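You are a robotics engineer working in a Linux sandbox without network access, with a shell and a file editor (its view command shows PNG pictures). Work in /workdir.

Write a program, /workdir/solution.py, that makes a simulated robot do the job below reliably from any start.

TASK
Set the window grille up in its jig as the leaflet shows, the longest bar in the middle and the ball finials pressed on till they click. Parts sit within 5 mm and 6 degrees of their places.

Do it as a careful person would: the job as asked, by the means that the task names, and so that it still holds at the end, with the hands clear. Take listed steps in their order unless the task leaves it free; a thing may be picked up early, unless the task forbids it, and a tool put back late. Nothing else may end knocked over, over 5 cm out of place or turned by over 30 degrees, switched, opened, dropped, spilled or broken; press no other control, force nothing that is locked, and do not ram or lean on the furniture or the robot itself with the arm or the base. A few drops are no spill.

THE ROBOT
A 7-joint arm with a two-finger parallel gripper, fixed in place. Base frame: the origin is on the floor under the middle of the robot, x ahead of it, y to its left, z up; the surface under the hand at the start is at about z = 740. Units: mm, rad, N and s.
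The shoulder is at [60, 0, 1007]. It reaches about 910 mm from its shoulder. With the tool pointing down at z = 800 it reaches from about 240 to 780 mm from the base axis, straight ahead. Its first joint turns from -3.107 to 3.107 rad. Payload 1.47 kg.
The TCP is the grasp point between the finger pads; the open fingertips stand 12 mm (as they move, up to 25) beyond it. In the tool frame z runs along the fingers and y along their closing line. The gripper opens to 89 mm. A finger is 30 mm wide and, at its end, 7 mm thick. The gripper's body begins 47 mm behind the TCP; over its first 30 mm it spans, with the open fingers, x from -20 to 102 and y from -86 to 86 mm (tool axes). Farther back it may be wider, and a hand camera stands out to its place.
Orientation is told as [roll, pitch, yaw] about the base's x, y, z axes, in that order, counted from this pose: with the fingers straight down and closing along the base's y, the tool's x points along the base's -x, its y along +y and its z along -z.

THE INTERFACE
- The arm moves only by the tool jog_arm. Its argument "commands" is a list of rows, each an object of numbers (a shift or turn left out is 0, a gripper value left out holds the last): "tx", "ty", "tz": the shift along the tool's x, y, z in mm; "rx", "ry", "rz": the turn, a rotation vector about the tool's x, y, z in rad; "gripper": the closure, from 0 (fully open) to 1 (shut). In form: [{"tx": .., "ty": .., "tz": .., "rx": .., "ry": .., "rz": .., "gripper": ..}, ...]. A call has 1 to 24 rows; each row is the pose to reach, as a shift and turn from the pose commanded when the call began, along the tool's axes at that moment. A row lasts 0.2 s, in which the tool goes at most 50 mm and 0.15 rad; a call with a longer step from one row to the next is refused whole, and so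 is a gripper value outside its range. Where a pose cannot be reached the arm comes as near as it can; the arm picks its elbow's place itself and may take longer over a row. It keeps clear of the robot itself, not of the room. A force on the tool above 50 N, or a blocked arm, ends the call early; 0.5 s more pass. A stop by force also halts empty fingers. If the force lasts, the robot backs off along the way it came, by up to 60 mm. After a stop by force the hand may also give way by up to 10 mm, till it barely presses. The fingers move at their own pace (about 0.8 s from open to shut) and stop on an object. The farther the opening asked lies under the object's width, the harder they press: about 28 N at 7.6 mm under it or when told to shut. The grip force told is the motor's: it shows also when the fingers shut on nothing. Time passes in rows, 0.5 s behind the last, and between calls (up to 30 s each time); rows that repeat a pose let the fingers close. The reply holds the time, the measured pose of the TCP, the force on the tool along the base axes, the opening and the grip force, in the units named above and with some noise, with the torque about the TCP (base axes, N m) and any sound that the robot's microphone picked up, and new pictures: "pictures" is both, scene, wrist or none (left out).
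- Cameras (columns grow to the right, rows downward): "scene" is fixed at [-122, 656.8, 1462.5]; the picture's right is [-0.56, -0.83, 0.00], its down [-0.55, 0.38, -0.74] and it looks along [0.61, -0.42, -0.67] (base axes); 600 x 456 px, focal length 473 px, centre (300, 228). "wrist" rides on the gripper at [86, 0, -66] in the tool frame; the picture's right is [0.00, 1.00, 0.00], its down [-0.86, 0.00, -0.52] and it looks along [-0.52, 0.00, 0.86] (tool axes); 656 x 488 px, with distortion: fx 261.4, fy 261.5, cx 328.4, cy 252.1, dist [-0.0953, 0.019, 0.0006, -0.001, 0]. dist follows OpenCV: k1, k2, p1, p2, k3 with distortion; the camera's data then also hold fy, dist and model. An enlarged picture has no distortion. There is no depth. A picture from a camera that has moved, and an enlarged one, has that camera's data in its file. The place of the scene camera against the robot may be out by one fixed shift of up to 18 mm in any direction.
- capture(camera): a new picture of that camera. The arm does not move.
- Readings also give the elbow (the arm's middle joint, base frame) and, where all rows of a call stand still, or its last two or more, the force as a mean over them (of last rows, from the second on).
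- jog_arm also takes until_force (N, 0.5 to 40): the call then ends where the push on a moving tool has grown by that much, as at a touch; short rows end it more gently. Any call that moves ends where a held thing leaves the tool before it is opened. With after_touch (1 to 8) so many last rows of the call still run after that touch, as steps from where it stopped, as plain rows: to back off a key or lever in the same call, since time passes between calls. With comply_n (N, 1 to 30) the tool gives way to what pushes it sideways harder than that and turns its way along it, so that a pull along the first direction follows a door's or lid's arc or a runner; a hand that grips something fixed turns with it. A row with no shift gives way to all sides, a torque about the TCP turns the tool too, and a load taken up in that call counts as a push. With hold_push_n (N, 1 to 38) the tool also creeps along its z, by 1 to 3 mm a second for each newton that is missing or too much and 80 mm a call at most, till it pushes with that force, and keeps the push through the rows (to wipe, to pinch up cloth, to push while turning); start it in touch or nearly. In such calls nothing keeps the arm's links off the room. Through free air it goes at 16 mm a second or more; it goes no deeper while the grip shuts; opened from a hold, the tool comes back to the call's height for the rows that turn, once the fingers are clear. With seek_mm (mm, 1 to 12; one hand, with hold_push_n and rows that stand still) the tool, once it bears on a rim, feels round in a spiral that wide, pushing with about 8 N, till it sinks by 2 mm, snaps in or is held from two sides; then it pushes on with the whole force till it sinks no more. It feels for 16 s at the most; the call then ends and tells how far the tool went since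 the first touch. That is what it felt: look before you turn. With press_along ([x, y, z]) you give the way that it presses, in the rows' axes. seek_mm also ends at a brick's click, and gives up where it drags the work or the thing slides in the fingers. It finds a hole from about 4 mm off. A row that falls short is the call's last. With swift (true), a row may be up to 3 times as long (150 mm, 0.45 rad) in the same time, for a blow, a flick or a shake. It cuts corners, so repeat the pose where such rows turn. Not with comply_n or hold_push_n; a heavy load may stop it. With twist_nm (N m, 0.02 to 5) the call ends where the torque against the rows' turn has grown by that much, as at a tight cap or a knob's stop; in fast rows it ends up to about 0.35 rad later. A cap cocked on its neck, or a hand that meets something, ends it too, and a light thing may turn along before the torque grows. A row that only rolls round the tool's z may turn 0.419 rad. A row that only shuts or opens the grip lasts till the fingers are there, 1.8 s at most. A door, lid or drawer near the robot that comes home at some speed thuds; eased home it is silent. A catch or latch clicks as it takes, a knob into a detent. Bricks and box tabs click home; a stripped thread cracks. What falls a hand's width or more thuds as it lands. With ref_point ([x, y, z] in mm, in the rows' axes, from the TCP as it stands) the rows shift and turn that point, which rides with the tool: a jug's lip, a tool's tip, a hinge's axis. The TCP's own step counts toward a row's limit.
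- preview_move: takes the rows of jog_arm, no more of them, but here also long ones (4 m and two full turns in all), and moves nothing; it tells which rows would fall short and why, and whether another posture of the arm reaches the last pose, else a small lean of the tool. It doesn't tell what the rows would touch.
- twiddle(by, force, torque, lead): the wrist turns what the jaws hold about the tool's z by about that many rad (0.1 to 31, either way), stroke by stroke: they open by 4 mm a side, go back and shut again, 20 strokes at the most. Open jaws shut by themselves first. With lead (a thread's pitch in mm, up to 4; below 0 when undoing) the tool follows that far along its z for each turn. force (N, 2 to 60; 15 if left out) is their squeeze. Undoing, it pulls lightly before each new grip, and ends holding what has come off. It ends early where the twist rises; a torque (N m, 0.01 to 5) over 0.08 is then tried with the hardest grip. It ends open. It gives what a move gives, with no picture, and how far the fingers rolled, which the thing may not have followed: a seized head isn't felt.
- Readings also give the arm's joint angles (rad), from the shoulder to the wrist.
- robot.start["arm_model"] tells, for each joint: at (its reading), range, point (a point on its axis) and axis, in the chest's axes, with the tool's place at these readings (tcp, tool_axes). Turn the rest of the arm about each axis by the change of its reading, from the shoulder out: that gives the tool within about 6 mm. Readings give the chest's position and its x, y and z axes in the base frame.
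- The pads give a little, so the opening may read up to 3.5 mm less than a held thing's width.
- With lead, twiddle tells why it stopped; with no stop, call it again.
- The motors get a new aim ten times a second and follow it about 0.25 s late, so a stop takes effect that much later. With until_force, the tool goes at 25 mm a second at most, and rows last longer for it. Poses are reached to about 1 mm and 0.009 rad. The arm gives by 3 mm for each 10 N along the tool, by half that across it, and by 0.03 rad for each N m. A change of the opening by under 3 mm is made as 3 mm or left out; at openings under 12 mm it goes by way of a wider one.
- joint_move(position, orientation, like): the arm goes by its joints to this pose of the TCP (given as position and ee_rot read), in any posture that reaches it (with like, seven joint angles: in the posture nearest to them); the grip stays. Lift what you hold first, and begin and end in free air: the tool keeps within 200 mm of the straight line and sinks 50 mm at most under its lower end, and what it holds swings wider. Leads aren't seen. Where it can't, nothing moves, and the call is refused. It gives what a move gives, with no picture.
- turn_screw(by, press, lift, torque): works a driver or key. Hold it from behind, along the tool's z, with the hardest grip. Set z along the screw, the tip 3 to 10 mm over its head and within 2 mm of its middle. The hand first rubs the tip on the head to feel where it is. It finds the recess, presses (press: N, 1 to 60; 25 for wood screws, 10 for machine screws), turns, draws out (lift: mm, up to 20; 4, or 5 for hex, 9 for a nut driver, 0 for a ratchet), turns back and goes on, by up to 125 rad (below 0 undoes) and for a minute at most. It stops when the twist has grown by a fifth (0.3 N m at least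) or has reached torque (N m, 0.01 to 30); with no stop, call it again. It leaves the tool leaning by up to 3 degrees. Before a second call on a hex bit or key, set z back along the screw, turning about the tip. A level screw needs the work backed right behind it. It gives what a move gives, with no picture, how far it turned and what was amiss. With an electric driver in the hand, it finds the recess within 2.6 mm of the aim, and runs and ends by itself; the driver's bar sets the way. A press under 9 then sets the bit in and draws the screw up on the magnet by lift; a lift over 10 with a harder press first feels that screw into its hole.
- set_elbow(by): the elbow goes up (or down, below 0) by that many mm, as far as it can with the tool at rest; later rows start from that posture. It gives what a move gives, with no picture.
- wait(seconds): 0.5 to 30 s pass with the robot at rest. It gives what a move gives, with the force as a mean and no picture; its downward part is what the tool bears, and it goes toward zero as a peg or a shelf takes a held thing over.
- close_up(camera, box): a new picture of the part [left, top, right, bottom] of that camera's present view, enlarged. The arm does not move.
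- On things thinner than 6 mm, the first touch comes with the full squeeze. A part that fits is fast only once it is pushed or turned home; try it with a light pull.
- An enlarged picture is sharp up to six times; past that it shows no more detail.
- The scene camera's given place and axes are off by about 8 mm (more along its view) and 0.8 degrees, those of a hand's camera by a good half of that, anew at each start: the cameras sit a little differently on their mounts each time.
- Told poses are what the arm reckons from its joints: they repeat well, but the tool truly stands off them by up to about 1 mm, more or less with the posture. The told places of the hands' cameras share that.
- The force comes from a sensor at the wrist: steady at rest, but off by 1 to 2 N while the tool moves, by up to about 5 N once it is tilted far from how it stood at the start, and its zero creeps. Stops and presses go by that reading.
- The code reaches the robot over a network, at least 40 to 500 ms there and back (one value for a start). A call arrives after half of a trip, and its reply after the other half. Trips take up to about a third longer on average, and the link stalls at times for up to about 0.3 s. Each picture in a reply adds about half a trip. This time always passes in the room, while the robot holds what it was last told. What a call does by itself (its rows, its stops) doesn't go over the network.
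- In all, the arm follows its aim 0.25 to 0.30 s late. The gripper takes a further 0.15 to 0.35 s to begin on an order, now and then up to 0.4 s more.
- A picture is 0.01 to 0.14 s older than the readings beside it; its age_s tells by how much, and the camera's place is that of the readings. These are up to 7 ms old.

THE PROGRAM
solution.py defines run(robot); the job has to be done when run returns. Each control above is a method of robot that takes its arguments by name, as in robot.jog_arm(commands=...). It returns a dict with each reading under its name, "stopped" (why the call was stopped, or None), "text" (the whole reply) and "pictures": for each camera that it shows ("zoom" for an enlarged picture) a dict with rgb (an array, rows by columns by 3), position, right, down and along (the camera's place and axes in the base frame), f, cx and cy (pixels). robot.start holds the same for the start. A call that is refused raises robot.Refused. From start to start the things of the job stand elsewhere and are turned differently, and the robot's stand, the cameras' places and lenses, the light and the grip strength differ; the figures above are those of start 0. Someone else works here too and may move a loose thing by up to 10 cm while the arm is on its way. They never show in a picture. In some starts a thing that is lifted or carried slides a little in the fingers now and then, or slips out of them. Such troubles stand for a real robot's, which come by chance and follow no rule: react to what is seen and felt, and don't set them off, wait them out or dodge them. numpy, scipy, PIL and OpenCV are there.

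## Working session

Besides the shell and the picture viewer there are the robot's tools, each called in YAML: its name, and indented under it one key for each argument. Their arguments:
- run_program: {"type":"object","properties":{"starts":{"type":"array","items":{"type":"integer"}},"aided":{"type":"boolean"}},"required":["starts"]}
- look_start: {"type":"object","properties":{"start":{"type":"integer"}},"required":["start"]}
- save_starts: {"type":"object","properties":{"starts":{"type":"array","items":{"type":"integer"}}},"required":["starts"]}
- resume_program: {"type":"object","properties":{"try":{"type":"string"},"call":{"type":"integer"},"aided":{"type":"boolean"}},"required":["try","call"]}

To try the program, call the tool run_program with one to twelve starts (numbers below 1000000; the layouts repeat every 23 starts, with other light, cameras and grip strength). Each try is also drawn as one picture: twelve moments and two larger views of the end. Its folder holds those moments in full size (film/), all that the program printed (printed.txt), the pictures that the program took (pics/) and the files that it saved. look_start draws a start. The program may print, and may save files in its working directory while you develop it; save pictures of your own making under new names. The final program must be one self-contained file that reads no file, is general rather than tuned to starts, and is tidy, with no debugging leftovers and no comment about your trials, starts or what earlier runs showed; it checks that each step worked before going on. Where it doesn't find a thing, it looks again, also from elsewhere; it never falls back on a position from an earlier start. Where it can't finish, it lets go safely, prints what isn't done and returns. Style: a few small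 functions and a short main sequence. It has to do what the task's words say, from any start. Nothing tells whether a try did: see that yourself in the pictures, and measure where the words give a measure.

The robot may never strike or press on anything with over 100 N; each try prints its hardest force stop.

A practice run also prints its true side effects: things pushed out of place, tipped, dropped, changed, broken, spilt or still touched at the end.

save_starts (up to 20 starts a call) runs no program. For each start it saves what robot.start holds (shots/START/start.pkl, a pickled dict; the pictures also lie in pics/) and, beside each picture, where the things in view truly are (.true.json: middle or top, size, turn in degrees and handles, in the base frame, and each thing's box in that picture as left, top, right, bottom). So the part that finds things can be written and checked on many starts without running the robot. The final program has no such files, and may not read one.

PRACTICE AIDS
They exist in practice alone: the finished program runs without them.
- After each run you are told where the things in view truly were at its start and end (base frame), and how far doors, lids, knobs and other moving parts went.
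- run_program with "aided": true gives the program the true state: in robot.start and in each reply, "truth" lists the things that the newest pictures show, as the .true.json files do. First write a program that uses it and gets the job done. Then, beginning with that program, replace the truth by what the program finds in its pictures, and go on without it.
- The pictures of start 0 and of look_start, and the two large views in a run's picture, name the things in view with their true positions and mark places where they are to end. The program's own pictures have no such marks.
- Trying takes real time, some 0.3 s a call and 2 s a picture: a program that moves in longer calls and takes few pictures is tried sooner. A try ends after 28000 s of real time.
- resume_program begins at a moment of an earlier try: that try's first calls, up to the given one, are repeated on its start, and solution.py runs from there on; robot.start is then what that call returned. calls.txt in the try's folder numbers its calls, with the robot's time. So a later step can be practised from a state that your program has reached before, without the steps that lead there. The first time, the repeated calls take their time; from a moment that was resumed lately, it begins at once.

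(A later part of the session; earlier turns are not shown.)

```bash
cd /workdir && cat src/a_geom.py src/b_shapes.py src/bb_parts.py
```

```text
"""Builds the window grille in its jig: rail, bars, sleeves, rail, rings, rail, finials.

Everything is found with the wrist camera. Units are mm, rad and N; poses are 4 x 4 matrices.
"""
import contextlib
import copy
import functools
import itertools

import cv2
import numpy as np
from scipy.optimize import least_squares
from scipy.spatial import cKDTree
from scipy.spatial.distance import cdist
from scipy.spatial.transform import Rotation

UP = np.array([0.0, 0.0, 1.0])


class Trouble(Exception):
    """A step did not go as planned."""


# ---------------------------------------------------------------- geometry

def pose(R=np.eye(3), p=(0, 0, 0)):
    """A pose, or a stack of poses."""
    T = np.zeros((*np.shape(p)[:-1], 4, 4))
    T[..., :3, :3], T[..., :3, 3], T[..., 3, 3] = R, p, 1
    return T


def shift(x=0.0, y=0.0, z=0.0):
    return pose(p=(x, y, z))


def turn(axis, degrees):
    k = 'xyz'.index(axis)
    i, j = (k + 1) % 3, (k + 2) % 3
    T = np.eye(4)
    T[i, i] = T[j, j] = np.cos(np.radians(degrees))
    T[j, i] = np.sin(np.radians(degrees))
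    T[i, j] = -T[j, i]
    return T


def inverse(T):
    return pose(T[:3, :3].T, -T[:3, :3].T @ T[:3, 3])


def apply(T, points):
    """Carries points along by a pose, or by each of a stack of poses."""
    points = np.asarray(points, float)
    moved = points @ np.swapaxes(T[..., :3, :3], -1, -2)
    return moved + (T[..., None, :3, 3] if T.ndim > 2 else T[:3, 3])


def unit(v):
    return v / np.maximum(np.linalg.norm(v, axis=-1, keepdims=True), 1e-9)


def rotvec(R):
    return Rotation.from_matrix(R).as_rotvec()


def matrix(vector):
    return Rotation.from_rotvec(vector).as_matrix()


def heading(v):
    return np.degrees(np.arctan2(v[1], v[0]))


def grid(*axes):
    return np.stack(np.meshgrid(*axes, indexing='ij'), -1).reshape(-1, len(axes))


DOWNWARD = turn('x', 180)


def hand(yaw, tilt):
    """Fingers down with the camera toward the heading yaw, then swung by tilt so that the camera rises."""
    return turn('z', yaw) @ DOWNWARD @ turn('y', tilt)



# ---------------------------------------------------------------- shapes

class Piece:
    """A solid along z with this outline of (radius, z): round, or square and lengthened by stretch along x and y."""

    def __init__(self, outline, stretch=None, at=(0, 0), hollow=False):
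        self.outline, self.stretch = np.array(outline, float), stretch
        self.at, self.hollow = np.array([*at, 0.0]), hollow

    def holds(self, points):
        across = np.abs(points - self.at)[..., :2]
        radius = np.linalg.norm(across, axis=-1) if self.stretch is None else (across - self.stretch).max(-1)
        return radius < np.interp(points[..., 2], *self.outline.T[::-1], left=-1e3, right=-1e3)

    def corners(self, r, z):
        return np.array([[1, 1, 1], [-1, 1, 1], [-1, -1, 1], [1, -1, 1]]) * [*(r + np.array(self.stretch)), z] + self.at

    def loop(self, r, z, step):
        """Points and directions all round the piece at this radius and height."""
        if self.stretch is not None:
            corners = self.corners(r, z)
            return np.vstack([stroke(a, b, step) for a, b in zip(corners, np.roll(corners, 1, 0))])
        angle = np.linspace(0, 2 * np.pi, int(2 * np.pi * r / step) + 6, endpoint=False)
        c, s = np.cos(angle), np.sin(angle)
        return np.c_[self.at + np.c_[r * c, r * s, z + 0 * c], -s, c, 0 * c]

    def skin(self, step):
        closed = np.r_[[[0, self.outline[0, 1]]], self.outline, [[0, self.outline[-1, 1]]]]
        rows = np.vstack([closed] + [stroke(a, b, step)[:, :2] for a, b in zip(closed, closed[1:])])
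        return np.vstack([self.loop(r, z, step)[:, :3] for r, z in rows])

    def rims(self):
        """Points and directions along the sharp edges."""
        slopes = unit(np.diff(self.outline, axis=0))
        sharp = np.r_[True, (slopes[1:] * slopes[:-1]).sum(1) < 0.9, True]
        rims = [self.loop(r, z, 1.5) for r, z in self.outline[sharp]]
        if self.stretch is not None:
            rims += [stroke(a, b, 1.5) for low, high in zip(self.outline, self.outline[1:])
                     for a, b in zip(self.corners(*low), self.corners(*high))]
        return np.vstack(rims)

    def curves(self):
        """Points and normals all over the round faces."""
        if self.stretch is not None or self.hollow:
            return np.zeros((0, 6))
        r, z, dr, dz = np.vstack([stroke(a, b, 1.5) for a, b in zip(self.outline, self.outline[1:])]).T
        return np.vstack([np.c_[self.at + np.c_[r * c, r * s, z], dz * c, dz * s, -dr]
                          for c, s in ((np.cos(a), np.sin(a)) for a in np.radians(np.arange(0, 360, 5)))])


def stroke(a, b, step):
    """Evenly spaced points between a and b, each followed by the direction."""
    count = int(np.linalg.norm(b - a) / step) + 1
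    return np.c_[a + np.outer((np.arange(count) + 0.5) / count, b - a), np.tile(unit(b - a), (count, 1))]


def block(x, y, z):
    half = np.abs([x[1] - x[0], y[1] - y[0]]) / 2
    return Piece([(half.min(), z[0]), (half.min(), z[1])], half - half.min(), (np.mean(x), np.mean(y)))


def slab(length, width, z, x=0, y=0):
    return block((x - length / 2, x + length / 2), (y - width / 2, y + width / 2), z)


class Shape:
    """Solid pieces less hollow ones."""

    def __init__(self, *pieces, step=1.5):
        self.pieces = pieces
        self.skins = [piece.skin(step) for piece in pieces if not piece.hollow]
        self.skin = np.vstack(self.skins)
        self.sample = np.random.default_rng(0).permutation(self.skin)[:600]
        self.low, self.high = self.skin.min(0), self.skin.max(0)
        self.size = np.linalg.norm(self.high - self.low)

    def edges(self):
        return np.vstack([piece.rims() for piece in self.pieces]), np.vstack([piece.curves() for piece in self.pieces])

    def tree(self):
        return cKDTree(self.skin)

    def holds(self, points):
        near = ((points >= self.low) & (points <= self.high)).all(-1)
        solid, hollow = (np.any([p.holds(points[near]) for p in self.pieces if p.hollow == h], 0) for h in (0, 1))
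        near[near] = solid & ~hollow
        return near


def fingertip(width):
    """How far the fingertips stand beyond the TCP at this opening."""
    return np.sqrt(56 ** 2 - (width / 2 - 9) ** 2) - 31.5


@functools.cache
def gripper(width, whole=True):
    """The hand at this opening; if not whole, only what its own camera can see of it."""
    gap, tip = width / 2, fingertip(width)
    pieces = [block((-20, 28), (-50, 50), (-77, -47))]
    for side in (np.array([1, 1]), np.array([-1, -1])):
        pieces += [block((-15, 15), side * (gap, gap + 7.5), (tip - 41, tip)),
                   block((-8.5, 8.5), side * (gap + 7.5, gap + 14), (tip - 41, tip - 9)),
                   block((-14, 14), side * (min(gap + 1, 15 + gap / 2), gap + 24), (-47, tip - 41)),
                   block((-9, 9), side * (gap + 14, 51 + 0.42 * width), (-75, -33))]
    if whole:
        pieces += [block((-28, 34), (-50, 50), (-110, -77)), block((-38, 38), (-50, 50), (-160, -110)),
                   block((-56, -28), (-18, 18), (-122, -82)), block((68, 110), (-16, 16), (-100, -56)),
                   block((34, 90), (-12, 12), (-135, -88)), Piece([(58, -190), (58, -150)]),
                   Piece([(48, -300), (48, -190)])]
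    return Shape(*pieces, step=5.0)


@functools.cache
def hand_points(width, held_width):
    """Points on the hand at this opening, with the fingers as long as they get when they close to the other width."""
    body = gripper(width).skin
    body = body + np.outer(body[:, 2] > -5, [0, 0, max(fingertip(held_width) - fingertip(width), 0)])
    return np.r_[body[body[:, 2] > -78], body[body[:, 2] <= -78][::4]]


@functools.cache
def envelope():
    """Points on the hand, with the fingers at any opening."""
    return np.vstack([hand_points(89, 89)] + [p[p[:, 2] > -47] for p in (hand_points(15, 15), hand_points(52, 52))])


# ---------------------------------------------------------------- the parts and the workplace

PITCH, SLACK = 58, 9
STATIONS = PITCH * np.arange(-2, 3)
JIG_TOP, SOCKET_FLOOR = 44, 14
UPRIGHT, ON_SIDE, TOPPLED = np.eye(4), turn('y', 90), turn('y', 84)


class Kind:
    """A sort of thing: its shape, the colour it is told by, and its rests as (attitude, heights of the support).

    It is looked for in steps of cell mm, and believed in once its edges match better than sure.
    """

    def __init__(self, name, shape, colour, rests, spins=(), grips=(), cell=3.0, sure=0.3):
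        self.name, self.shape, self.colour, self.cell, self.sure = name, shape, colour, cell, sure
        self.spins = np.array(spins)
        self.grips = [grip for grip in grips if not shape.holds(apply(inverse(grip.held), grip.body)).any()]
        self.rests = [shift(z=height - apply(attitude, shape.skin)[:, 2].min()) @ attitude
                      for attitude, heights in rests for height in heights]


class Thing:
    def __init__(self, kind, T):
        self.kind, self.shape, self.T, self.examined = kind, kind.shape, T, False

    @property
    def place(self):
        return self.T[:3, 3]

    @property
    def middle(self):
        return apply(self.T, (self.shape.low + self.shape.high) / 2)

    @property
    def points(self):
        return apply(self.T, self.shape.sample)

    @property
    def socketed(self):
        """Whether this is a bar that stands in a socket."""
        return self.kind in BARS and self.T[2, 2] > 0.997

    @property
    def fallen(self):
        return self.kind in BARS and not self.socketed

    @property
    def foot(self):
        return np.r_[self.middle[:2], self.points[:, 2].min()]


def spins(count, reversible=False):
    """The turns that leave a part looking the same."""
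    return [turn('z', 360 * k / count) @ turn('y', end) for k in range(count) for end in (0, 180)[:1 + reversible]]


class Hold:
    """A part's pose in the hand, and the width that the fingers have on it."""

    def __init__(self, held, width):
        self.held, self.width, self.points = held, width, hand_points(width + SLACK, width)

    def shortfall(self, T, terrain):
        """How far above this pose the hand has to stop."""
        depth = terrain.depths(apply(T, self.points))[:, 0].max()
        return depth + min(0.2 + depth / 10, 1.5) if depth > 0 else 0.0


class Grip(Hold):
    """A way to take a part lying in this attitude: the pads close on the anchor, at most depth under it."""

    def __init__(self, attitude, width, anchor, yaw, tilt, depth, cost=0.0, beyond=0.0):
        down, tip = -hand(yaw, tilt)[2, :3], fingertip(width)
        pad, corner = np.array([0, 0, tip - 12 + beyond]), np.array([15 * np.sign(down[0]), 0, tip])
        pad += max((corner - pad) @ down - depth, 0) * down
        super().__init__(inverse(shift(*anchor) @ hand(yaw, tilt) @ shift(*-pad)) @ attitude, width)
        self.attitude, self.cost = attitude, cost

    @property
    def body(self):
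        return self.points[self.points[:, 2] < -30]

    def clears(self, thing, T):
        """Whether the hand can come down to this pose with no more than its fingers near the thing."""
        way = apply(T, self.body) + UP * np.arange(0, 120, 6)[:, None, None]
        return not thing.shape.holds(apply(inverse(thing.T), way.reshape(-1, 3))).any()


def bar_shape(length):
    return Shape(Piece([(4, -length), (5, 1 - length), (5, -14), (3.5, -11)], (0, 0)),
                 Piece([(3.45, -11), (3.45, -1.5), (2, 0)]))


def bar_kind(name, length):
    grips = [Grip(UPRIGHT, 10, (0, 0, -26), 0, tilt, 30) for tilt in range(-60, 51, 10)]
    grips += [Grip(ON_SIDE, 10, (-60, 0, 0), yaw, tilt, 4) for yaw in (0, 180) for tilt in range(-50, 51, 10)]
    grips += [Grip(ON_SIDE, 10, (x, 0, 0), yaw, tilt, 4, 1.5) for x in (-35, -90, -120, -150) for yaw in (0, 180)
              for tilt in (-45, -20, 0, 20, 45)]
    rests = [(UPRIGHT, [SOCKET_FLOOR]), (ON_SIDE, [0, 10])]
    return Kind(name, bar_shape(length), 'iron', rests, spins(4), grips, sure=0.43)


def fixture_kind(name, length, width, *pieces):
    return Kind(name, Shape(slab(length, width, (0, 10)), *pieces), 'pale', [(UPRIGHT, [0])], cell=6.0, sure=0.25)


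BARS = bar_kind('short bar', 181), bar_kind('medium bar', 206), bar_kind('long bar', 231)
SHORT_BAR, MEDIUM_BAR, LONG_BAR = BARS
TENON = Kind('tenon', bar_shape(15.2), 'steel', [])
RAIL = Kind(
    'rail', Shape(slab(270, 22, (-4, 4)), *[
        Piece([(7, -4.01), (5.6, -2.6), (5.6, 2.6), (7, 4.01)], (0, 0), (x, 0), True) for x in STATIONS]),
    'steel', [(UPRIGHT, [22, 0, 10])], spins(2, True),
    [Grip(UPRIGHT, 22, (x, 0, 0), 0, tilt, depth, ((x / 40) ** 2 + abs(tilt) / 80) * (9 + abs(tilt)) / depth / 2)
     for x in (0, -20, 20, -30, 30, -40, 40) for tilt in range(-40, 41, 5) for depth in (3, 9)], cell=4.0, sure=0.38)
SLEEVE = Kind(
    'sleeve', Shape(Piece([(10.5, -30), (10.5, -10), (12.3, -8), (11.4, -6.5), (13, 0), (11.4, 6.5),
                           (12.3, 8), (10.5, 10), (10.5, 30)]),
                    Piece([(8.7, -30.01), (7.7, -29), (7.7, 29), (8.7, 30.01)], hollow=True)),
    'iron', [(UPRIGHT, [0, 10]), (ON_SIDE, [0, 10])], spins(24, True),
    [Grip(UPRIGHT, 21, (0, 0, 21), 0, tilt, 10) for tilt in (-55, -45, -38, -32, -20, 0, 30, 45, 55, 65)]
    + [Grip(ON_SIDE, 21, (x, 0, 0), 0, tilt, 9) for x in (-22, 22) for tilt in range(-50, 51, 10)])
RING = Kind(
    'ring', Shape(Piece([(23, -8), (23, 8)]), Piece([(19.5, -8.01), (19.5, 8.01)], hollow=True)),
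    'steel', [(ON_SIDE, [0, 10]), (UPRIGHT, [0, 10])], spins(72, True),
    [Grip(ON_SIDE, 16, (0, 0, 0), 90, 0, 30, beyond=22)]
    + [Grip(ON_SIDE, 46, (0, 0, 0), 0, tilt, 8, 1) for tilt in (-35, 0, 35)]
    + [Grip(UPRIGHT, 46, (0, 0, 0), 0, tilt, 6.5) for tilt in range(-60, 61, 15)], sure=0.33)
BALL = [(11.3 * np.cos(a), 11.3 * np.sin(a)) for a in np.radians(range(-40, 91, 5))]
FINIAL = Kind(
    'finial', Shape(Piece([(5.7, -10.5)] + BALL), Piece([(8.2, -22.8), (9.15, -21.8), (9.15, -11.5), (8.2, -10.5)])),
    'brass', [(TOPPLED, [0, 10]), (UPRIGHT, [0])], spins(24),
    [Grip(TOPPLED, 23, (0, 0, 0), yaw + skew, tilt, 10, abs(skew) / 12) for yaw in (0, 180) for skew in (0, -20, 20)
     for tilt in (-50, -40, -30, -20, 0, 20, 30, 40, 50)]
    + [Grip(TOPPLED, 34, (-5.5, y, 0), yaw, tilt, 8, 1) for y in (-9, 0, 9) for yaw in (90, 270)
       for tilt in (-35, 0, 35, 55)]
    + [Grip(UPRIGHT, 23, (0, 0, 0), 0, tilt, 12, 4) for tilt in (-40, -20, 0, 20)])

JIG = fixture_kind('jig', 340, 79, slab(300, 43, (10, JIG_TOP)), *[
    Piece([(5.2, SOCKET_FLOOR), (5.2, JIG_TOP - 0.9), (6.1, JIG_TOP + 0.01)], (0, 0), (x, 0), True) for x in STATIONS],
    *[slab(14, 43, (JIG_TOP, 50), x) for x in (-143, 143)],
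    *[slab(35, 10, (JIG_TOP, 50), x, y) for x in (-118.5, 118.5) for y in (-16.5, 16.5)])
BAR_RACK = fixture_kind('bar rack', 256, 52, slab(232, 30, (10, 44)))
RAIL_RACK = fixture_kind('rail rack', 200, 160, *[slab(11, 140, (10, 22), x) for x in (-81, 81)])
CRADLE = fixture_kind('ring cradle', 310, 40, *[slab(6, 24, (10, 15), 76.7 * k + x) for k in np.arange(-1.5, 2)
                                                for x in (-20, 20)])
PEG_BOARD = fixture_kind('peg board', 240, 40, *[Piece([(2.5, 10), (2.5, 17)], at=(48 * k, 0)) for k in range(-2, 3)])
LEAFLET = Kind('leaflet', Shape(slab(4, 420, (0, 297)), step=2.0), 'paper', [(turn('y', 33), [2])], cell=12.0)
GRILLE = Kind('grille', Shape(slab(270, 26, (JIG_TOP, 245))), 'iron', [])

STOCK = {LEAFLET: 1, FINIAL: 5, RAIL: 3, RING: 4, LONG_BAR: 1, MEDIUM_BAR: 2, SHORT_BAR: 2, SLEEVE: 3,
         JIG: 1, RAIL_RACK: 1, CRADLE: 1, PEG_BOARD: 1, BAR_RACK: 1}
MAP_LOW, MAP_HIGH = np.array([-400.0, -1100.0]), np.array([1300.0, 1300.0])
```

```bash
cd /workdir && cat src/c_arm.py src/f_plan.py
```

```text
# ---------------------------------------------------------------- the arm

class Kinematics:
    """Forward and inverse kinematics for whole stacks of postures."""

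    def __init__(self, start):
        model, chest = start['arm_model'], np.array(start['chest position'])
        self.at = np.array(model['at'])
        self.points, self.axes = np.array(model['point']) + chest, unit(np.array(model['axis']))
        self.tool = pose(matrix(rotvec(np.array(model['tool_axes']).T)), model['tcp'] + chest)
        self.cross = np.array([np.cross(np.eye(3), axis) for axis in self.axes])
        self.shoulder = self.points[0]
        ranges = np.array(model['range'])
        self.low = np.maximum(ranges[:, 0] + 0.15, [-9, -0.62, -1.2, 0.65, -2.4, -1.2, -9])
        self.high = np.minimum(ranges[:, 1] - 0.15, [9, 1.6, 1.2, 2.93, 2.4, 2.3, 9])

    def forward(self, q):
        """The tool's poses, and the points and axes of the joints."""
        R, t = np.tile(np.eye(3), (len(q), 1, 1)), np.zeros((len(q), 3))
        points, axes = [], []
        for point, axis, K, angle in zip(self.points, self.axes, self.cross, (q - self.at).T[..., None, None]):
            points.append(R @ point + t)
            axes.append(R @ axis)
            R = R @ (np.eye(3) + np.sin(angle) * K + (1 - np.cos(angle)) * (K @ K))
            t = points[-1] - R @ point
        return pose(R, t) @ self.tool, np.stack(points, 1), np.stack(axes, 1)

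    def follow(self, goals, q, steps=14, relax=0):
        """Postures near q for the goals, and which of them get there; relax steps also ease the posture."""
        for step in range(steps + relax):
            T, points, axes = self.forward(q)
            error = np.c_[(goals - T)[:, :3, 3] / 300, rotvec(goals[:, :3, :3] @ T[:, :3, :3].swapaxes(1, 2))]
            Jt = np.concatenate([np.cross(axes, T[:, None, :3, 3] - points) / 300, axes], 2)
            J = Jt.swapaxes(1, 2)
            ease = (step < relax) * (0.6 * (np.clip(q, self.low + 0.25, self.high - 0.25) - q)
                                     - q * [0, 0, 0.15, 0, 0.02, 0, 0])
            rest = error[..., None] - J @ ease[..., None]
            change = ease + (Jt @ np.linalg.solve(J @ Jt + 5e-4 * np.eye(6), rest))[..., 0]
            change *= np.minimum(1, 0.4 / (np.abs(change).max(1, keepdims=True) + 1e-9))
            q = np.clip(q + change, self.low, self.high)
        return q, np.linalg.norm(error, axis=1) < 0.003

    def strain(self, q):
        """How awkward the postures are."""
        near_limit = q - np.clip(q, self.low + 0.3, self.high - 0.3)
        straight_wrist = np.exp(-(q[..., 5] / 0.25) ** 2)
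        return 8 * (near_limit ** 2).sum(-1) + 3 * straight_wrist + q ** 2 @ [0, 0, 0.6, 0, 0.1, 0, 0.03]

    def solve(self, goals):
        """The easiest elbow-up posture for each goal, and its strain (infinite out of reach)."""
        seeds = np.array([[0, 0, 0, 2, a, 1, b] for a, b in ((0, 0), (0.5, 2), (-0.5, -2))], float)
        wrist = apply(goals, [[0, 0, -250]])[:, 0] - self.shoulder
        q = np.tile(seeds, (len(goals), 1))
        q[:, 0] = np.repeat(np.arctan2(wrist[:, 1], wrist[:, 0]), len(seeds))
        q, reached = self.follow(np.repeat(goals, len(seeds), 0), q, 8, 24)
        strain = np.where(reached, self.strain(q), np.inf).reshape(len(goals), -1)
        return q[np.arange(len(goals)) * len(seeds) + strain.argmin(1)], strain.min(1)

    def links(self, q):
        """Points along the middle of the forearm."""
        _, points, axes = self.forward(q)
        elbow, wrist = points[:, 3], points[:, 5]
        return np.concatenate([np.linspace(a, wrist, 9, axis=1) for a in (elbow, wrist - 340 * axes[:, 4])], 1)


def twist(start, goal):
    """The shift and the turn from one pose to another, along the first one's axes."""
    way = inverse(start) @ goal
    return np.r_[way[:3, 3], rotvec(way[:3, :3])]


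def row(step):
    return dict(zip(('tx', 'ty', 'tz', 'rx', 'ry', 'rz'), step.tolist()))


class Arm:
    """The robot's calls in terms of poses.

    aim is the pose last commanded, at the pose last measured, and scene the place where the fingers were last at work.
    """

    def __init__(self, robot):
        self.robot, self.kin, self.clicks, self.scene = robot, Kinematics(robot.start), 0, None
        self.read(robot.start)
        self.aim = self.at

    def read(self, reply):
        R = Rotation.from_euler('xyz', reply['ee_rot']).as_matrix() @ np.diag([-1.0, 1.0, -1.0])
        self.at, self.q = pose(R, reply['position']), np.array(reply['joint angles'])
        self.opening, self.force = reply['opening'], np.array(reply['force'])
        self.text, self.scene = reply['text'], self.at[:3, 3] if self.opening < 80 else self.scene
        self.clicks += 'snap' in self.text
        self.stopped = bool(reply['stopped']) or 'out of reach' in self.text

    def call(self, control, **arguments):
        try:
            return getattr(self.robot, control)(**arguments)
        except self.robot.Refused as refusal:
            raise Trouble(f'the robot refused a call ({refusal})') from None

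    def jog(self, goal, speed=150.0, rest=0, **guards):
        """Moves the tool along a straight line at that speed (mm/s); False if it is stopped on the way."""
        while True:
            start, way = self.aim, twist(self.aim, goal)
            total = int(max(np.linalg.norm(way[:3]) / (0.2 * speed), np.linalg.norm(way[3:]) / 0.1)) + 1
            shares = np.arange(1, min(total, 24 - rest) + 1) / total
            rows = [row(way * share) for share in np.r_[shares, [shares[-1]] * rest]]
            self.read(self.call('jog_arm', commands=rows, **guards))
            share = shares[-1]
            if self.stopped:
                share = twist(start, self.at)[:3] @ way[:3] / max(way[:3] @ way[:3], 1e-9)
            self.aim = start @ pose(matrix(way[3:] * share), way[:3] * share)
            if self.stopped and "row's line" not in self.text:
                self.aim = self.at
            if self.stopped or share == 1:
                return not self.stopped

    def trail(self, poses):
        """Takes the tool through poses that lie close together."""
        for stretch in np.array_split(poses, len(poses) // 24 + 1):
            self.read(self.call('jog_arm', commands=[row(twist(self.aim, T)) for T in stretch]))
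            self.aim = self.at if self.stopped else stretch[-1]
            if self.stopped:
                raise Trouble('a move was cut short')

    def swing(self, q, stretch=1.1):
        """Goes to a posture by the joints, in stretches short enough to keep to the planned way."""
        for posture in np.linspace(self.q, q, int(np.abs(q - self.q).max() / stretch) + 2)[1:]:
            T = self.kin.forward(posture[None])[0][0]
            angles = Rotation.from_matrix(T[:3, :3] @ np.diag([-1.0, 1.0, -1.0])).as_euler('xyz')
            try:
                self.read(self.robot.joint_move(position=T[:3, 3].tolist(), orientation=angles.tolist(),
                                                like=posture.tolist()))
                self.aim = self.at if self.stopped else T
            except self.robot.Refused:
                if stretch > 0.1:
                    self.swing(posture, stretch / 4)
                else:
                    self.jog(T)
            if self.stopped:
                raise Trouble('a move was cut short')

    def set_fingers(self, width):
        closure = float(np.clip(1 - width / 89, 0, 1))
        self.read(self.call('jog_arm', commands=[{'gripper': closure}]))

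    def seek(self):
        """Feels round under a light downward push until what is held sinks."""
        down = (-self.at[2, :3]).tolist()
        self.read(self.call('jog_arm', commands=[{'tz': 0.0}] * 4, hold_push_n=10, seek_mm=5, press_along=down))
        self.aim = self.at

    def pause(self, seconds=0.5):
        self.read(self.call('wait', seconds=seconds))



# ---------------------------------------------------------------- keeping clear of things

class Terrain:
    """The heights of all that stands in the way, widened by margins of 1.5, 3, 6, 12 and 24 mm."""

    def __init__(self, things, height):
        points = np.vstack([np.zeros((1, 3))] + [apply(thing.T, thing.shape.skin) for thing in things])
        self.height, self.low = height, points.min(0)[:2] - 30
        self.last = ((points.max(0)[:2] + 30 - self.low) / 1.5).astype(int)
        tops, levels = np.zeros(self.last + 1, 'f4'), []
        np.maximum.at(tops, self.cells(points), points[:, 2].astype('f4'))
        for step in range(1, 17):
            tops = cv2.dilate(tops, cv2.getStructuringElement((cv2.MORPH_CROSS, cv2.MORPH_RECT)[step % 2], (3, 3)))
            if step in (1, 2, 4, 8, 16):
                levels.append(np.maximum(tops + 0.6 * step, height + 0.6))
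        self.levels = np.dstack(levels)

    def cells(self, points):
        cells = np.clip(np.round((points[..., :2] - self.low) / 1.5), 0, self.last).astype(int)
        return cells[..., 0], cells[..., 1]

    def depths(self, points):
        """How far each point lies under each of the levels."""
        return self.levels[self.cells(points)] - points[..., 2:]

    def headroom(self, points):
        """How far the points have to rise before they can travel, also over small parts that have strayed."""
        return max(self.depths(points)[..., 3].max(), self.height + 55 - points[..., 2].min())

    def crowding(self, points):
        """How hemmed in the points are: infinitely, if they would hit something."""
        counts = (self.depths(points) > 0).sum(0)
        return np.inf if counts[0] else np.sqrt(counts[1:]) @ [0.5, 0.12, 0.04, 0.015]


class Pilot(Arm):
    """An arm that finds its own way; load holds points on the carried part, in the tool's frame."""

    def __init__(self, robot):
        super().__init__(robot)
        self.load, self.wrist = np.zeros((0, 3)), robot.start['pictures']['wrist']
        self.camera, self.luck = inverse(self.at) @ camera_pose(self.wrist), np.random.default_rng(0)

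    @property
    def points(self):
        width = round(self.opening)
        return np.r_[envelope() if width > 80 else hand_points(width, width), self.load]

    def apart(self, points):
        """Whether the points keep away from the robot's own column."""
        return np.linalg.norm(points[..., :2] - self.kin.shoulder[:2], axis=-1).min() > 110

    def links_free(self, q, terrain):
        around = np.array([[0, 0, -60], [40, 0, -40], [-40, 0, -40], [0, 40, -40], [0, -40, -40]])
        return terrain.depths(self.kin.links(q)[:, :, None] + around)[..., 4].max((1, 2)) < 0

    def rate(self, poses, points, terrain, rise=0.0):
        """The posture for each pose of the tool, and the cost of getting there from rise mm above."""
        costs, highs, postures = np.full(len(poses), np.inf), np.array(poses), np.zeros((len(poses), 7))
        for k, (T, spots) in enumerate(zip(poses, itertools.cycle(points))):
            if T[2, 2] < -0.25 and self.apart(spots := apply(T, spots)):
                costs[k] = terrain.crowding(spots) + 1 + T[2, 2]
                highs[k, 2, 3] += max(rise, terrain.headroom(spots[::3]) + 12)
        free = np.isfinite(costs)
        if free.any():
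            postures[free], strain = self.kin.solve(np.array(poses)[free])
            above, reached = self.kin.follow(highs[free], postures[free])
            reached &= self.links_free(postures[free], terrain)
            costs[free] += np.where(reached, np.maximum(strain, self.kin.strain(above)), np.inf)
        return postures, costs

    def passable(self, a, b, terrain):
        """Whether the arm can go by its joints from one posture to the other."""
        for step in (0.2, 0.02):
            postures = np.linspace(a, b, int(np.abs(a - b).max() / step) + 2)
            points = apply(self.kin.forward(postures)[0], self.points[::3])
            if terrain.headroom(points) > 0 or not self.apart(points) or not self.links_free(postures, terrain).all():
                return False
        return True

    def exits(self, T, q, terrain, winding):
        """Ways out of a pose, as the pose straight above it to begin with and the postures to go through from there."""
        least = max(terrain.headroom(apply(T, self.points)) + 12, 0)
        poses = np.array([shift(z=least + more) @ T for more in (0, 50, 110, 180)])
        postures, reached = self.kin.follow(poses, np.tile(q, (len(poses), 1)))
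        exits = [(T, [q]) for T, q in zip(poses[reached], postures[reached])] or [(T, [q])]
        if winding:
            T, (q,) = exits[-1]
            inward = unit((self.kin.shoulder - T[:3, 3]) * [1, 1, 0])
            goals = np.array([shift(*UP * up + inward * pull) @ T for up in (0, 50, 120, 200, 300)
                              for pull in (0, 80, 200, -100)])
            postures, reached = self.kin.follow(goals, np.tile(q, (len(goals), 1)), 8, 10)
            others = np.clip(q + self.luck.normal(0, 0.35, (40, 7)), self.kin.low, self.kin.high)
            others = others[self.kin.forward(others)[0][:, 2, 3] > T[2, 3] + 40]
            exits += [(T, [q, via]) for via in np.r_[postures[reached], others] if self.passable(q, via, terrain)]
        return exits

    def routes(self, T, q, terrain):
        """Free ways to the pose, as the pose to rise to and the postures to go through, the short ones first."""
        for winding in (False, True):
            ways = itertools.product(self.exits(self.aim, self.q, terrain, winding), self.exits(T, q, terrain, winding))
            for (leave, out), (_, back) in sorted(ways, key=lambda way: np.linalg.norm(
                    np.diff([self.q, *way[0][1], *way[1][1][::-1], q], axis=0), axis=1).sum()):
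                if self.passable(out[-1], back[-1], terrain):
                    yield leave, out[1:] + back[::-1]

    def slide(self, T, speed):
        if np.abs(self.aim - T).max() > 0.02 and not self.jog(T, speed):
            raise Trouble('the hand was stopped on its way')

    def rise(self, terrain, points=None):
        """Lifts the tool straight up until it is clear of everything, as far as the arm can."""
        if (lift := terrain.headroom(apply(self.at, self.points if points is None else points))) > -7:
            self.jog(shift(z=lift + 12) @ self.aim, 100)

    def spread(self, width, terrain):
        """Lifts the empty hand until the fingers are free to move, and sets them to that opening."""
        self.rise(terrain, envelope())
        if abs(self.opening - width) > 1:
            self.set_fingers(width)

    def skim(self, T, q, terrain):
        """Carries the load to a place over this pose, gently and no higher than need be, if the arm can go that way."""
        poses = self.kin.forward(np.linspace(self.q, q, 21))[0]
        strides = np.array([twist(a, b) for a, b in zip(poses, poses[1:])]) / np.repeat([20, 0.08], 3)
        postures = np.linspace(self.q, q, int(20 * np.linalg.norm(strides, axis=1).max()) + 2)
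        poses, order = self.kin.forward(postures)[0], np.arange(len(postures))
        floors = poses[:, 2, 3] + [terrain.headroom(points) + 12 for points in apply(poses, self.points)]
        floors[-1] = max(floors[-1], T[2, 3])
        poses[:, 2, 3] = (floors - 30 * (np.abs(order - order[:, None]) - 1).clip(0)).max(1)
        postures, reached = self.kin.follow(poses, postures)
        smooth = reached.all() and np.abs(np.diff(postures, axis=0)).max() < 0.25
        if smooth and self.links_free(postures, terrain).all() and self.apart(apply(poses, self.points[::3])):
            self.slide(poses[0], 100)
            if np.abs(postures[:, 5]).min() > 0.15:
                return self.trail(poses[1:])
            for posture in postures[2::2]:
                self.swing(posture)

    def go(self, T, q, terrain):
        """Takes the tool to a pose, in a posture like q, over the top of all that is in between."""
        if len(self.load):
            self.skim(T, q, terrain)
        for leave, postures in self.routes(T, q, terrain):
            if leave[2, 3] > self.aim[2, 3] + 3:
                self.slide(leave, 100)
            for posture in postures:
                if np.abs(posture - self.q).max() > 0.015:
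                    self.swing(posture)
            return self.slide(T, 80)
        raise Trouble('there is no free way for the arm')

    def settle(self, T):
        """Nudges the tool until it is measured at this pose."""
        for _ in range(2):
            if not self.jog(T @ inverse(self.at) @ self.aim, 40, rest=1):
                raise Trouble('the hand was stopped on its way')

    def face(self, point, sight, distance, terrain):
        """Brings the camera to look at a point from about that far and as nearly along sight as it can, if it can."""
        poses = np.array([hand(yaw, tilt) for yaw in range(0, 360, 15) for tilt in range(-45, 61, 15)] * 4)
        cameras, extra = poses @ self.camera, np.repeat([0, 50, 120, 220], len(poses) // 4)
        sights = cameras[:, :3, :3] @ unit(np.array([0, -0.15, 1]))
        poses[:, :3, 3] = point - sights * (distance + extra[:, None]) - cameras[:, :3, 3]
        lines = point - sights[:, None] * np.linspace(45, distance, 25)[:, None]
        blind = (terrain.depths(lines)[..., 1] > 0).any(1)
        wishes = 6 * np.linalg.norm(sights - unit(sight), axis=1) + extra / 80 + 2.5 * blind
        points = np.r_[self.points[::2], self.points[::6] + [0, 0, 20]]
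        for batch in np.array_split(wishes.argsort(), 6):
            postures, costs = self.rate(poses[batch], [points], terrain)
            k = np.argmin(costs + wishes[batch])
            if np.isfinite(costs[k]):
                return self.go(poses[batch[k]], postures[k], terrain)

    def view(self, mount=np.eye(4), points=None):
        """A picture of the wrist camera, enlarged round the points if there are any."""
        self.pause()
        if points is None:
            return View(self.call('capture', camera='wrist')['pictures']['wrist'], self.at, self.opening, mount)
        seen = apply(inverse(self.at @ self.camera @ mount), points)
        seen = np.c_[np.clip(seen[:, :2] / seen[:, 2:].clip(1), -1.4, 1.4), np.ones(len(seen))]
        still, distortion = np.zeros(3), np.array(self.wrist['dist'])
        pixels = cv2.projectPoints(seen, still, still, lens(self.wrist), distortion)[0][:, 0]
        size = np.array(self.wrist['rgb'].shape[1::-1])
        half = size / 2 * np.clip(((np.ptp(pixels, axis=0) + 40) / size).max(), 0.17, 0.8)
        middle = np.clip((pixels.min(0) + pixels.max(0)) / 2, half, size - half)
        box = np.r_[middle - half, middle + half].round().astype(int).tolist()
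        return View(self.call('close_up', camera='wrist', box=box)['pictures']['zoom'], self.at, self.opening, mount)
```

```bash
cd /workdir && cat hooks.py lib.py lg.py sheet.py; for s in 46 53 54 55 56 57 58 59; do echo $s $(grep -c snap runs/035_start$s/dev/log.txt); done
```

```text
# ---- development hooks (not part of the final program)
import os, pickle, time, traceback
os.makedirs('dev', exist_ok=True)
_log = open('dev/log.txt', 'w', buffering=1); _S = dict(t=0, n=0, pic=0, truth=None, depth=0, calls=0, fitter=None, quiet=0)
np.set_printoptions(suppress=True, precision=1, linewidth=200)
def L(*a): print(f"{_S['calls']:4d} {_S['t']:6.0f} {time.process_time():4.0f}", ' ' * _S['depth'], *a, file=_log)
def _rel(T):
    f = _S['fitter']; j = [t for t in f.bench.fixtures if t.kind is JIG] if f and f.bench else []
    return inverse(j[0].T) @ T if j else T
def _p(T): return str(_rel(T)[:3, 3])
def _draw(view, things, others):
    im = np.clip(view.rgb, 0, 255).astype('u1')
    for t in things:
        P, _ = outline(t, view, [o for o in others if o is not t], 500)
        for p in (view.project(P) if len(P) else []): cv2.circle(im, (int(round(p[0] * 16)), int(round(p[1] * 16))), 8, (0, 255, 0), -1, cv2.LINE_AA, 4)
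    return im
class _Spy:
    def __init__(s, robot): s.r = robot; s.start = robot.start; s.Refused = robot.Refused
    def __getattr__(s, name):
        def call(**k):
            try: r = getattr(s.r, name)(**k)
            except s.Refused as e: L('REFUSED', name, e); raise
            _S['calls'] += 1; _S['t'] = r.get('t', _S['t'])
            if r.get('truth'): _S['truth'] = r['truth']
            if r.get('stopped') or 'heard' in r['text'] or 'out of reach' in r['text']:
                L('  ~', name, str(r.get('stopped')).replace('stopped in ', '').replace('the force on the tool ', 'F ')[:24], *[x[:60] for x in r['text'].split('\n') if 'heard' in x or 'reach' in x], 'z', r['position'][2], 'F', r['force'], 'op', r['opening'])
            return r
        return call
def _err(thing):
    tr = [(np.subtract(thing.middle, u['centre']), u) for u in _S['truth'] or [] if thing.kind.name.replace(' bar', '') in u['name']]
    if not tr: return ''
    e, u = min(tr, key=lambda x: np.linalg.norm(x[0]))
    return f"e={e} tilt {u.get('tilt')}" if np.linalg.norm(e) < 25 else ''
_fit = fit
def fit(thing, views, others, shifts, turns, frame=None):
    T0 = thing.T; m = _fit(thing, views, others, shifts, turns, frame); axes = np.eye(3)
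    if _S['quiet']: _S.get('ms', []).append(m); return m
    _S['n'] += 1; d = axes.T @ (thing.place - T0[:3, 3]); r = np.degrees(axes.T @ rotvec(thing.T[:3, :3] @ T0[:3, :3].T))
    if shifts[0] != 3 and turns[2] != 0.1:
        L(f"fit#{_S['n']} {thing.kind.name} m={m:.2f} d={d} r={r}", _err(thing))
        cv2.imwrite(f"dev/f{_S['n']:04d}.jpg", np.hstack([_draw(v, [thing], others) for v in views[-2:]])[..., ::-1])
    pickle.dump(dict(kind=thing.kind.name, T0=T0, T=thing.T, views=[v.id for v in views], others=[(o.kind.name, o.T) for o in others], shifts=shifts, turns=turns, frame=frame, m=m, truth=_S['truth']), open(f"dev/f{_S['n']:04d}.pkl", 'wb'))
    return m
_weigh = Evidence.weigh
def _w(e):
    T0 = e.thing.T; _S['quiet'] += 1; c = _weigh(e); _S['quiet'] -= 1
    d, r = e.thing.place - T0[:3, 3], np.degrees(np.arccos(min(1, T0[:3, 2] @ e.thing.T[:3, 2])))
    if np.linalg.norm(d) > 8 or r > 15: L('weigh moved', d, round(r))
    L(f'credit {c:.2f} up {e.thing.T[2, 2]:.2f}'); fit(Thing(e.thing.kind, e.thing.T), e.views, e.others, (1, 1, 1), (0.2, 0.2, 0.2)); return c
Evidence.weigh = _w
_vi = View.__init__
def _view(self, picture, tool, opening, mount=np.eye(4)):
    _vi(self, picture, tool, opening, mount); _S['pic'] += 1; self.id = _S['pic']
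    pickle.dump((dict(picture, rgb=cv2.imencode('.jpg', picture['rgb'], [1, 97])[1]), tool, opening, mount), open(f'dev/v{self.id:04d}.pkl', 'wb'))
View.__init__ = _view
def _wrap(cls, name, before=None, after=None, quiet=0):
    old = getattr(cls, name)
    def new(self, *a, **k):
        if before: L(name, before(self, *a, **k))
        _S['depth'] += 1; _S['quiet'] += quiet
        try: r = old(self, *a, **k)
        except Trouble as e: L('TROUBLE in', name, e); raise
        finally: _S['depth'] -= 1; _S['quiet'] -= quiet
        if after: L(name, '->', after(self, r))
        return r
    setattr(cls, name, new)
def _hand(T): T = _rel(T); return f'{T[:3,3]} yaw {heading(np.cross(UP, T[:3,1])):.0f} tilt {np.degrees(np.arcsin(T[2,0])):.0f}'
def _state(f): 
    b = f.bench; return dict(wood=b.wood, mount=b.mount, height=b.height, top=b.top.astype('f2'), q=f.arm.q, **{n: [(t.kind.name, t.T, t.examined) for t in getattr(b, n)] for n in ('fixtures', 'loose', 'mounted')})
def _save(f, seat, *a, **k):
    pickle.dump(_state(f), open(f"dev/s{_S['calls']:04d}.pkl", 'wb')); return f'==== {seat.kind.name} {_p(seat.T)}'
_wrap(Bench, 'best', None, lambda b, r: ' '.join(f'{t.kind.name} {t.middle.round()}' for t in r), 1)
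_wrap(Fitter, 'survey', lambda f, **k: _count('survey'))
_wrap(Fitter, 'install', _save)
_wrap(Fitter, 'examine', lambda f, t: f'{t.kind.name} {_p(t.T)}', lambda f, r: r)
_wrap(Fitter, 'plans', None, lambda f, r: f'{len(r)} best {r[0][0]:.1f} held {r[0][2].held[:3,3]}' if r else 'none')
_wrap(Fitter, 'take', lambda f, t, h, T, q: f'{t.kind.name} {_hand(T)}', lambda f, r: f'op {f.arm.opening} held {f.hold.held[:3,3]}')
_wrap(Fitter, 'put', lambda f, s: '')
_wrap(Fitter, 'lower', lambda f, T, e: _hand(T), lambda f, r: f'{r} {_p(f.arm.at)} F {f.arm.force}')
_wrap(Fitter, 'press', None, lambda f, r: r)
_wrap(Fitter, 'lay_down', lambda f: '')
_wrap(Fitter, 'blocker', lambda f, t: '', lambda f, r: r.kind.name)
_wrap(Fitter, 'trace', lambda f, t, s: '', lambda f, r: r)
_wrap(Fitter, 'feel_down', lambda f: '')
_wrap(Fitter, 'drag', lambda f, t: _p(t.T), lambda f, r: _hand(f.arm.at) + str(f.arm.force))
_wrap(Arm, 'seek', lambda a: '')
_tr, _sw = Arm.trail, Arm.swing
def _trail(a, poses):
    t, q = _S['t'], a.q; _tr(a, poses); L(f"trail {len(poses)} rows {_S['t'] - t:.1f}s off {np.linalg.norm(a.at[:3, 3] - a.aim[:3, 3]):.1f} op {a.opening}")
def _swing(a, q, *x):
    if x: L('subswing', x, *np.round(a.q, 2).tolist(), '->', *np.round(q, 2).tolist())
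    d = np.abs(q - a.q).max(); _sw(a, q, *x)
    if len(a.load): L(f'loaded swing {d:.2f} op {a.opening}')
Arm.trail, Arm.swing = _trail, _swing
_wrap(Fitter, 'review', lambda f, r: str(r))
_wrap(Fitter, 'find_urgent', None, lambda f, r: [(t.kind.name, _p(t.T)) for t in f.urgent])
_wrap(Fitter, 'sits', lambda f, t, s: '', lambda f, r: r)
class _Stop(Exception): pass
_CFG = eval(open('/workdir/dev.cfg').read())
def _drop(f, where):
    p = _CFG.get('drop', {}).get(_START, {}).get(f.part.kind.name.split()[-1], 0)
    if _luck.random() < p / 2 and _S.get('drops', 0) < _CFG.get('maxdrops', 9):
        _S['drops'] = _S.get('drops', 0) + 1
        if f.part.kind in BARS: f.arm.aim = f.arm.at; f.arm.jog(f.arm.aim @ turn('y', _luck.choice([-12, 12])))
        L('DROP', f.part.kind.name, where, _p(f.arm.at)); f.arm.set_fingers(f.hold.width + 25); f.arm.pause(); f.arm.set_fingers(0); raise Trouble('dropped for a test')
_go = Pilot.go
def _go2(a, T, q, terrain):
    f = _S['fitter']
    if not f.part: return _go(a, T, q, terrain)
    _drop(f, 'lift'); sw = a.swing
    tr = a.trail
    def trail(poses):
        k = int(_luck.integers(1, max(len(poses) if _luck.random() < 0.3 else min(len(poses), 8), 2))); tr(poses[:k]); _drop(f, 'way')
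        if len(poses[k:]): tr(poses[k:])
    if _START in _CFG.get('drop', {}): a.trail = trail
    try: _go(a, T, q, terrain)
    finally: a.__dict__.pop('trail', None)
Pilot.go = _go2
def _count(name):
    _S[name] = _S.get(name, 0) + 1
    if _S[name] > _CFG[name]: raise _Stop(name)
    return ''
_wrap(Fitter, 'recover', lambda f: _count('recover'))
def _chk(f, *v):
    _S['h0'] = f.hold.held; _S['ms'] = []; _S['n'] += 1
    pickle.dump(dict(kind=f.part.kind.name, T0=f.arm.at @ f.hold.held, at=f.arm.at, views=[x.id for x in v], others=[], truth=_S['truth']), open(f"dev/f{_S['n']:04d}.pkl", 'wb'))
_ch = Fitter.check_hold
def _check(f, *v):
    _chk(f, *v); _S['quiet'] += 1
    try: _ch(f, *v)
    finally:
        _S['quiet'] -= 1; h0, h = _S['h0'], inverse(f.arm.at) @ f.part.T
        L(f"hold#{_S['n']} m={'/'.join(f'{m*100:.0f}' for m in _S['ms'])} d={(h - h0)[:3, 3]} r={np.degrees(rotvec(h[:3, :3] @ h0[:3, :3].T))} op={f.arm.opening}", _err(f.part))
        cv2.imwrite(f"dev/f{_S['n']:04d}.jpg", np.hstack([_draw(x.carried(f.arm.at), [f.part], []) for x in v])[..., ::-1])
Fitter.check_hold = _check
_fi = Fitter.__init__
def _init(self, robot): _fi(self, robot); _S['fitter'] = self
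Fitter.__init__ = _init
_run = run
def _resume(robot):
    d, n = open('/workdir/resume.txt').read().split(); d = f'/workdir/runs/{d}/dev'; n = int(n)
    st, b = pickle.load(open(f'{d}/start.pkl', 'rb')), pickle.load(open(f'{d}/s{n:04d}.pkl', 'rb')); _S['calls'] = n
    now = dict(robot.start); robot.start = st; K = {k.name: k for k in STOCK}
    def init(self, r):
        _init(self, r); self.arm.read(now); self.arm.aim = self.arm.at
        B = self.bench = Bench.__new__(Bench); B.mistakes = []
        B.wood, B.mount, B.height, B.top = b['wood'], b['mount'], b['height'], b['top'].astype('f4')
        for name in ('fixtures', 'loose', 'mounted'):
            setattr(B, name, [Thing(K[k], T) for k, T, _ in b[name]])
            for t, (_, _, e) in zip(getattr(B, name), b[name]): t.examined = e
        done = list(B.mounted); inst = self.install
        self.take_stock = lambda: None; self.make_room = lambda: None; sv = self.survey
        def first(): self.survey = sv
        self.survey = first
        def install(seat, **k):
            if not done: return inst(seat, **k)
            seat.part = done.pop(0); return seat.part
        self.install = install
    Fitter.__init__ = init
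def run(robot):
    cv2.setNumThreads(1)
    if robot.start['t'] > 1: _resume(robot)
    global _START, _luck, build
    _START = int(os.getcwd().split('start')[-1].split('_')[0]); L('start', _START, os.getcwd()); _luck = np.random.default_rng(_START + 100 + _CFG.get('seed', 0))
    pickle.dump({k: v for k, v in robot.start.items()}, open('dev/start.pkl', 'wb'))
    try: _run(_Spy(robot))
    except _Stop as e: L('STOP', e)
    except Exception: L(traceback.format_exc()); print('CRASH', traceback.format_exc()[-300:])
    import resource; L('end', resource.getrusage(0).ru_maxrss // 1000, 'MB')
import pickle,time,sys,glob
for f in ('a_geom','b_shapes','bb_parts','c_arm','d_vision','e_spot','f_plan','g_work','h_main'):
    try: src=open(f'/workdir/src/{f}.py').read()
    except FileNotFoundError: continue
    exec(compile(src,f,'exec'))
np.set_printoptions(suppress=True,precision=2,linewidth=170)
def draw(view,things,others=(),S=1,crop=None):
    im=cv2.resize(np.clip(view.rgb,0,255).astype('u1'),None,fx=S,fy=S,interpolation=cv2.INTER_CUBIC)
    allp=[]
    for t in things:
        P,_=outline(t,view,[o for o in others if o is not t])
        if not len(P): continue
        for p in (view.project(P)+.5)*S-.5: cv2.circle(im,(int(round(p[0]*16)),int(round(p[1]*16))),12,(0,255,0),-1,cv2.LINE_AA,4); allp.append(p)
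    if crop and allp:
        c=(np.min(allp,0)+np.max(allp,0))/2; im=cv2.getRectSubPix(im,crop,(float(int(c[0]))+.5,float(int(c[1]))+.5))
    return im
def tile(ims,cols,out):
    h=max(i.shape[0] for i in ims); w=max(i.shape[1] for i in ims)
    ims=[np.pad(i,((0,h-i.shape[0]),(0,w-i.shape[1]),(0,0))) for i in ims]; ims+=[ims[0]*0]*(-len(ims)%cols)
    cv2.imwrite(out,np.vstack([np.hstack(ims[i:i+cols]) for i in range(0,len(ims),cols)])[...,::-1])
def oldlog(run,mount):
    st,log=pickle.load(open(f'runs/{run}/log.pkl','rb')); V={}; L=st
    for i,(tag,r) in enumerate(log):
        if 'position' in r: L=r
        T=pose(Rotation.from_euler('xyz',L['ee_rot']).as_matrix()@np.diag([-1.,1,-1]),L['position'])
        for c,k in r['pictures'].items():
            if k['rgb'].shape[1]==656: V[i]=View(k,T,L['opening'],mount); V[i].truth=r.get('truth')
    return st,V
KINDS={k.name:k for k in [*STOCK,TENON]}
def restore(st,b):
    class R: pass
    r=R(); r.start=st; f=Fitter(r); B=f.bench=Bench.__new__(Bench); B.mistakes=[]
    B.wood,B.mount,B.height,B.top=b['wood'],b['mount'],b['height'],b['top'].astype('f4')
    for n in ('fixtures','loose','mounted'):
        setattr(B,n,[Thing(KINDS[k],T) for k,T,_ in b[n]])
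    return f
def loadview(run,i):
    p,tool,op,mount=pickle.load(open(f'runs/{run}/dev/v{i:04d}.pkl','rb')); return View(dict(p,rgb=cv2.imdecode(p['rgb'],1)),tool,op,mount)
def loadfit(run,n):
    d=pickle.load(open(f'runs/{run}/dev/f{n:04d}.pkl','rb')); d['V']=[loadview(run,i) for i in d['views']]
    d['O']=[Thing(KINDS[k],T) for k,T in d['others']]; d['thing']=Thing(KINDS[d['kind']],d['T0']); return d
def terr(d,t):
    tr=[np.subtract(t.middle,u['centre']) for u in d['truth'] or [] if t.kind.name.replace(' bar','') in u['name']]
    return min(tr,key=np.linalg.norm) if tr else None
def dry(run,n):
    """Fitter with a robot that only pretends to move"""
    st=pickle.load(open(f'runs/{run}/dev/start.pkl','rb')); b=pickle.load(open(f'runs/{run}/dev/s{n:04d}.pkl','rb')); f=restore(st,b); a=f.arm
    for nm in ('fixtures','loose','mounted'):
        for t,(_,_,e) in zip(getattr(f.bench,nm),b[nm]): t.examined=e
    def setq(q): a.q=q; a.at=a.aim=a.kin.forward(q[None])[0][0]
    def jog(T,*x,**k):
        q=a.q
        for s in np.linspace(0,1,6)[1:]:
            w=inverse(a.at)@T; q,ok=a.kin.follow((a.at@pose(matrix(rotvec(w[:3,:3])*s),w[:3,3]*s))[None],q[None]); q=q[0]
        setq(q)
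        if not ok[0]: print('jog short')
        return True
    a.jog=jog; a.swing=setq; a.set_fingers=lambda w:setattr(a,'opening',w); a.pause=lambda *x:None; a.view=lambda *x:None; setq(b['q']); a.setq=setq
    return f
def surveys(run):
    ids=sorted(int(f[-8:-4]) for f in glob.glob(f'runs/{run}/dev/v*.pkl'))
    full=[i for i in ids if 'dist' in pickle.load(open(f'runs/{run}/dev/v{i:04d}.pkl','rb'))[0]]
    return np.split(full,np.where(np.diff(full)>1)[0]+1)
def hull_of(b,V,colour,cell=3.0,known=None):
    cells=np.argwhere(b.top); low,high=MAP_LOW+5*cells.min(0),MAP_LOW+5*cells.max(0)
    known=[t for t in b.things if t.kind.colour!='pale'] if known is None else known
    return Hull(V,[v.uncovered(known)*b.sharpness(v)*(b.inset(v.floor_points(b.height))>5) for v in V],colour,b.wood,low,high,cell)
def distinct(kind,found,n=4):
    out=[]
    for s,T in sorted(found,key=lambda e:-e[0]):
        t=Thing(kind,T)
        if not any(clash(t,o) for _,o in out): out.append((s,t))
        if len(out)==n: break
    return out
import json
def picview(run,name,mount=np.eye(4),opening=89):
    p=json.load(open(f'runs/{run}/pics/{name}.json')); p['rgb']=cv2.imread(f'runs/{run}/pics/{name}.png')[...,::-1].copy()
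    st=pickle.load(open('runs/029_start25/dev/start.pkl','rb'))
    at=pose(Rotation.from_euler('xyz',st['ee_rot']).as_matrix()@np.diag([-1.,1,-1]),st['position'])
    cam=inverse(at)@camera_pose(st['pictures']['wrist'])
    v=View(p,camera_pose(p)@inverse(cam),opening,mount); v.name=name; return v
def picnames(run):
    return sorted((f.split('/')[-1][:-4] for f in glob.glob(f'runs/{run}/pics/*.png')),key=lambda s:int(s.split('_')[0]))
import sys,re
# condensed log: lg.py RUN [from] [to] [-v]
run=sys.argv[1]; a=int(sys.argv[2]) if len(sys.argv)>2 else 0; b=int(sys.argv[3]) if len(sys.argv)>3 else 10**9
for l in open(f'/workdir/runs/{run}/dev/log.txt'):
    m=re.match(r' *(\d+) +(\d+) +(\d+) +(.*)',l)
    if not m: print(l.rstrip()); continue
    n=int(m[1]); t=m[4]
    if not a<=n<=b or t.startswith(('plans -> none','put','sits ')) and not 'False' in t: continue
    t=re.sub(r'\s+',' ',t).replace('[ ','[').replace(' ]',']').replace('-0. ','0 ').replace('0. ','0 ').replace('-0.]','0]').replace('0.]','0]').replace(' tilt 0','').replace(' tilt None','')
    print(n,t[:170])
import cv2,sys,numpy as np
run=sys.argv[1]; ims=[]
W=int(sys.argv[2])
for n in sys.argv[3:]:
    im=cv2.imread(f'/workdir/runs/{run}/dev/f{int(n):04d}.jpg')
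    k=round(im.shape[1]/im.shape[0]/1.344)
    for p in np.array_split(im,k,1):
        p=cv2.resize(p,(W,int(W/1.344)),interpolation=cv2.INTER_AREA); cv2.putText(p,n,(4,16),0,0.55,(0,255,255),1); ims.append(p)
cols=max(1,1320//W); ims+=[ims[0]*0]*(-len(ims)%cols)
cv2.imwrite('/workdir/v/sheet.png',np.vstack([np.hstack(ims[i:i+cols]) for i in range(0,len(ims),cols)]))
46 1
53 5
54 5
55 5
56 5
57 0
58 0
59 5
```

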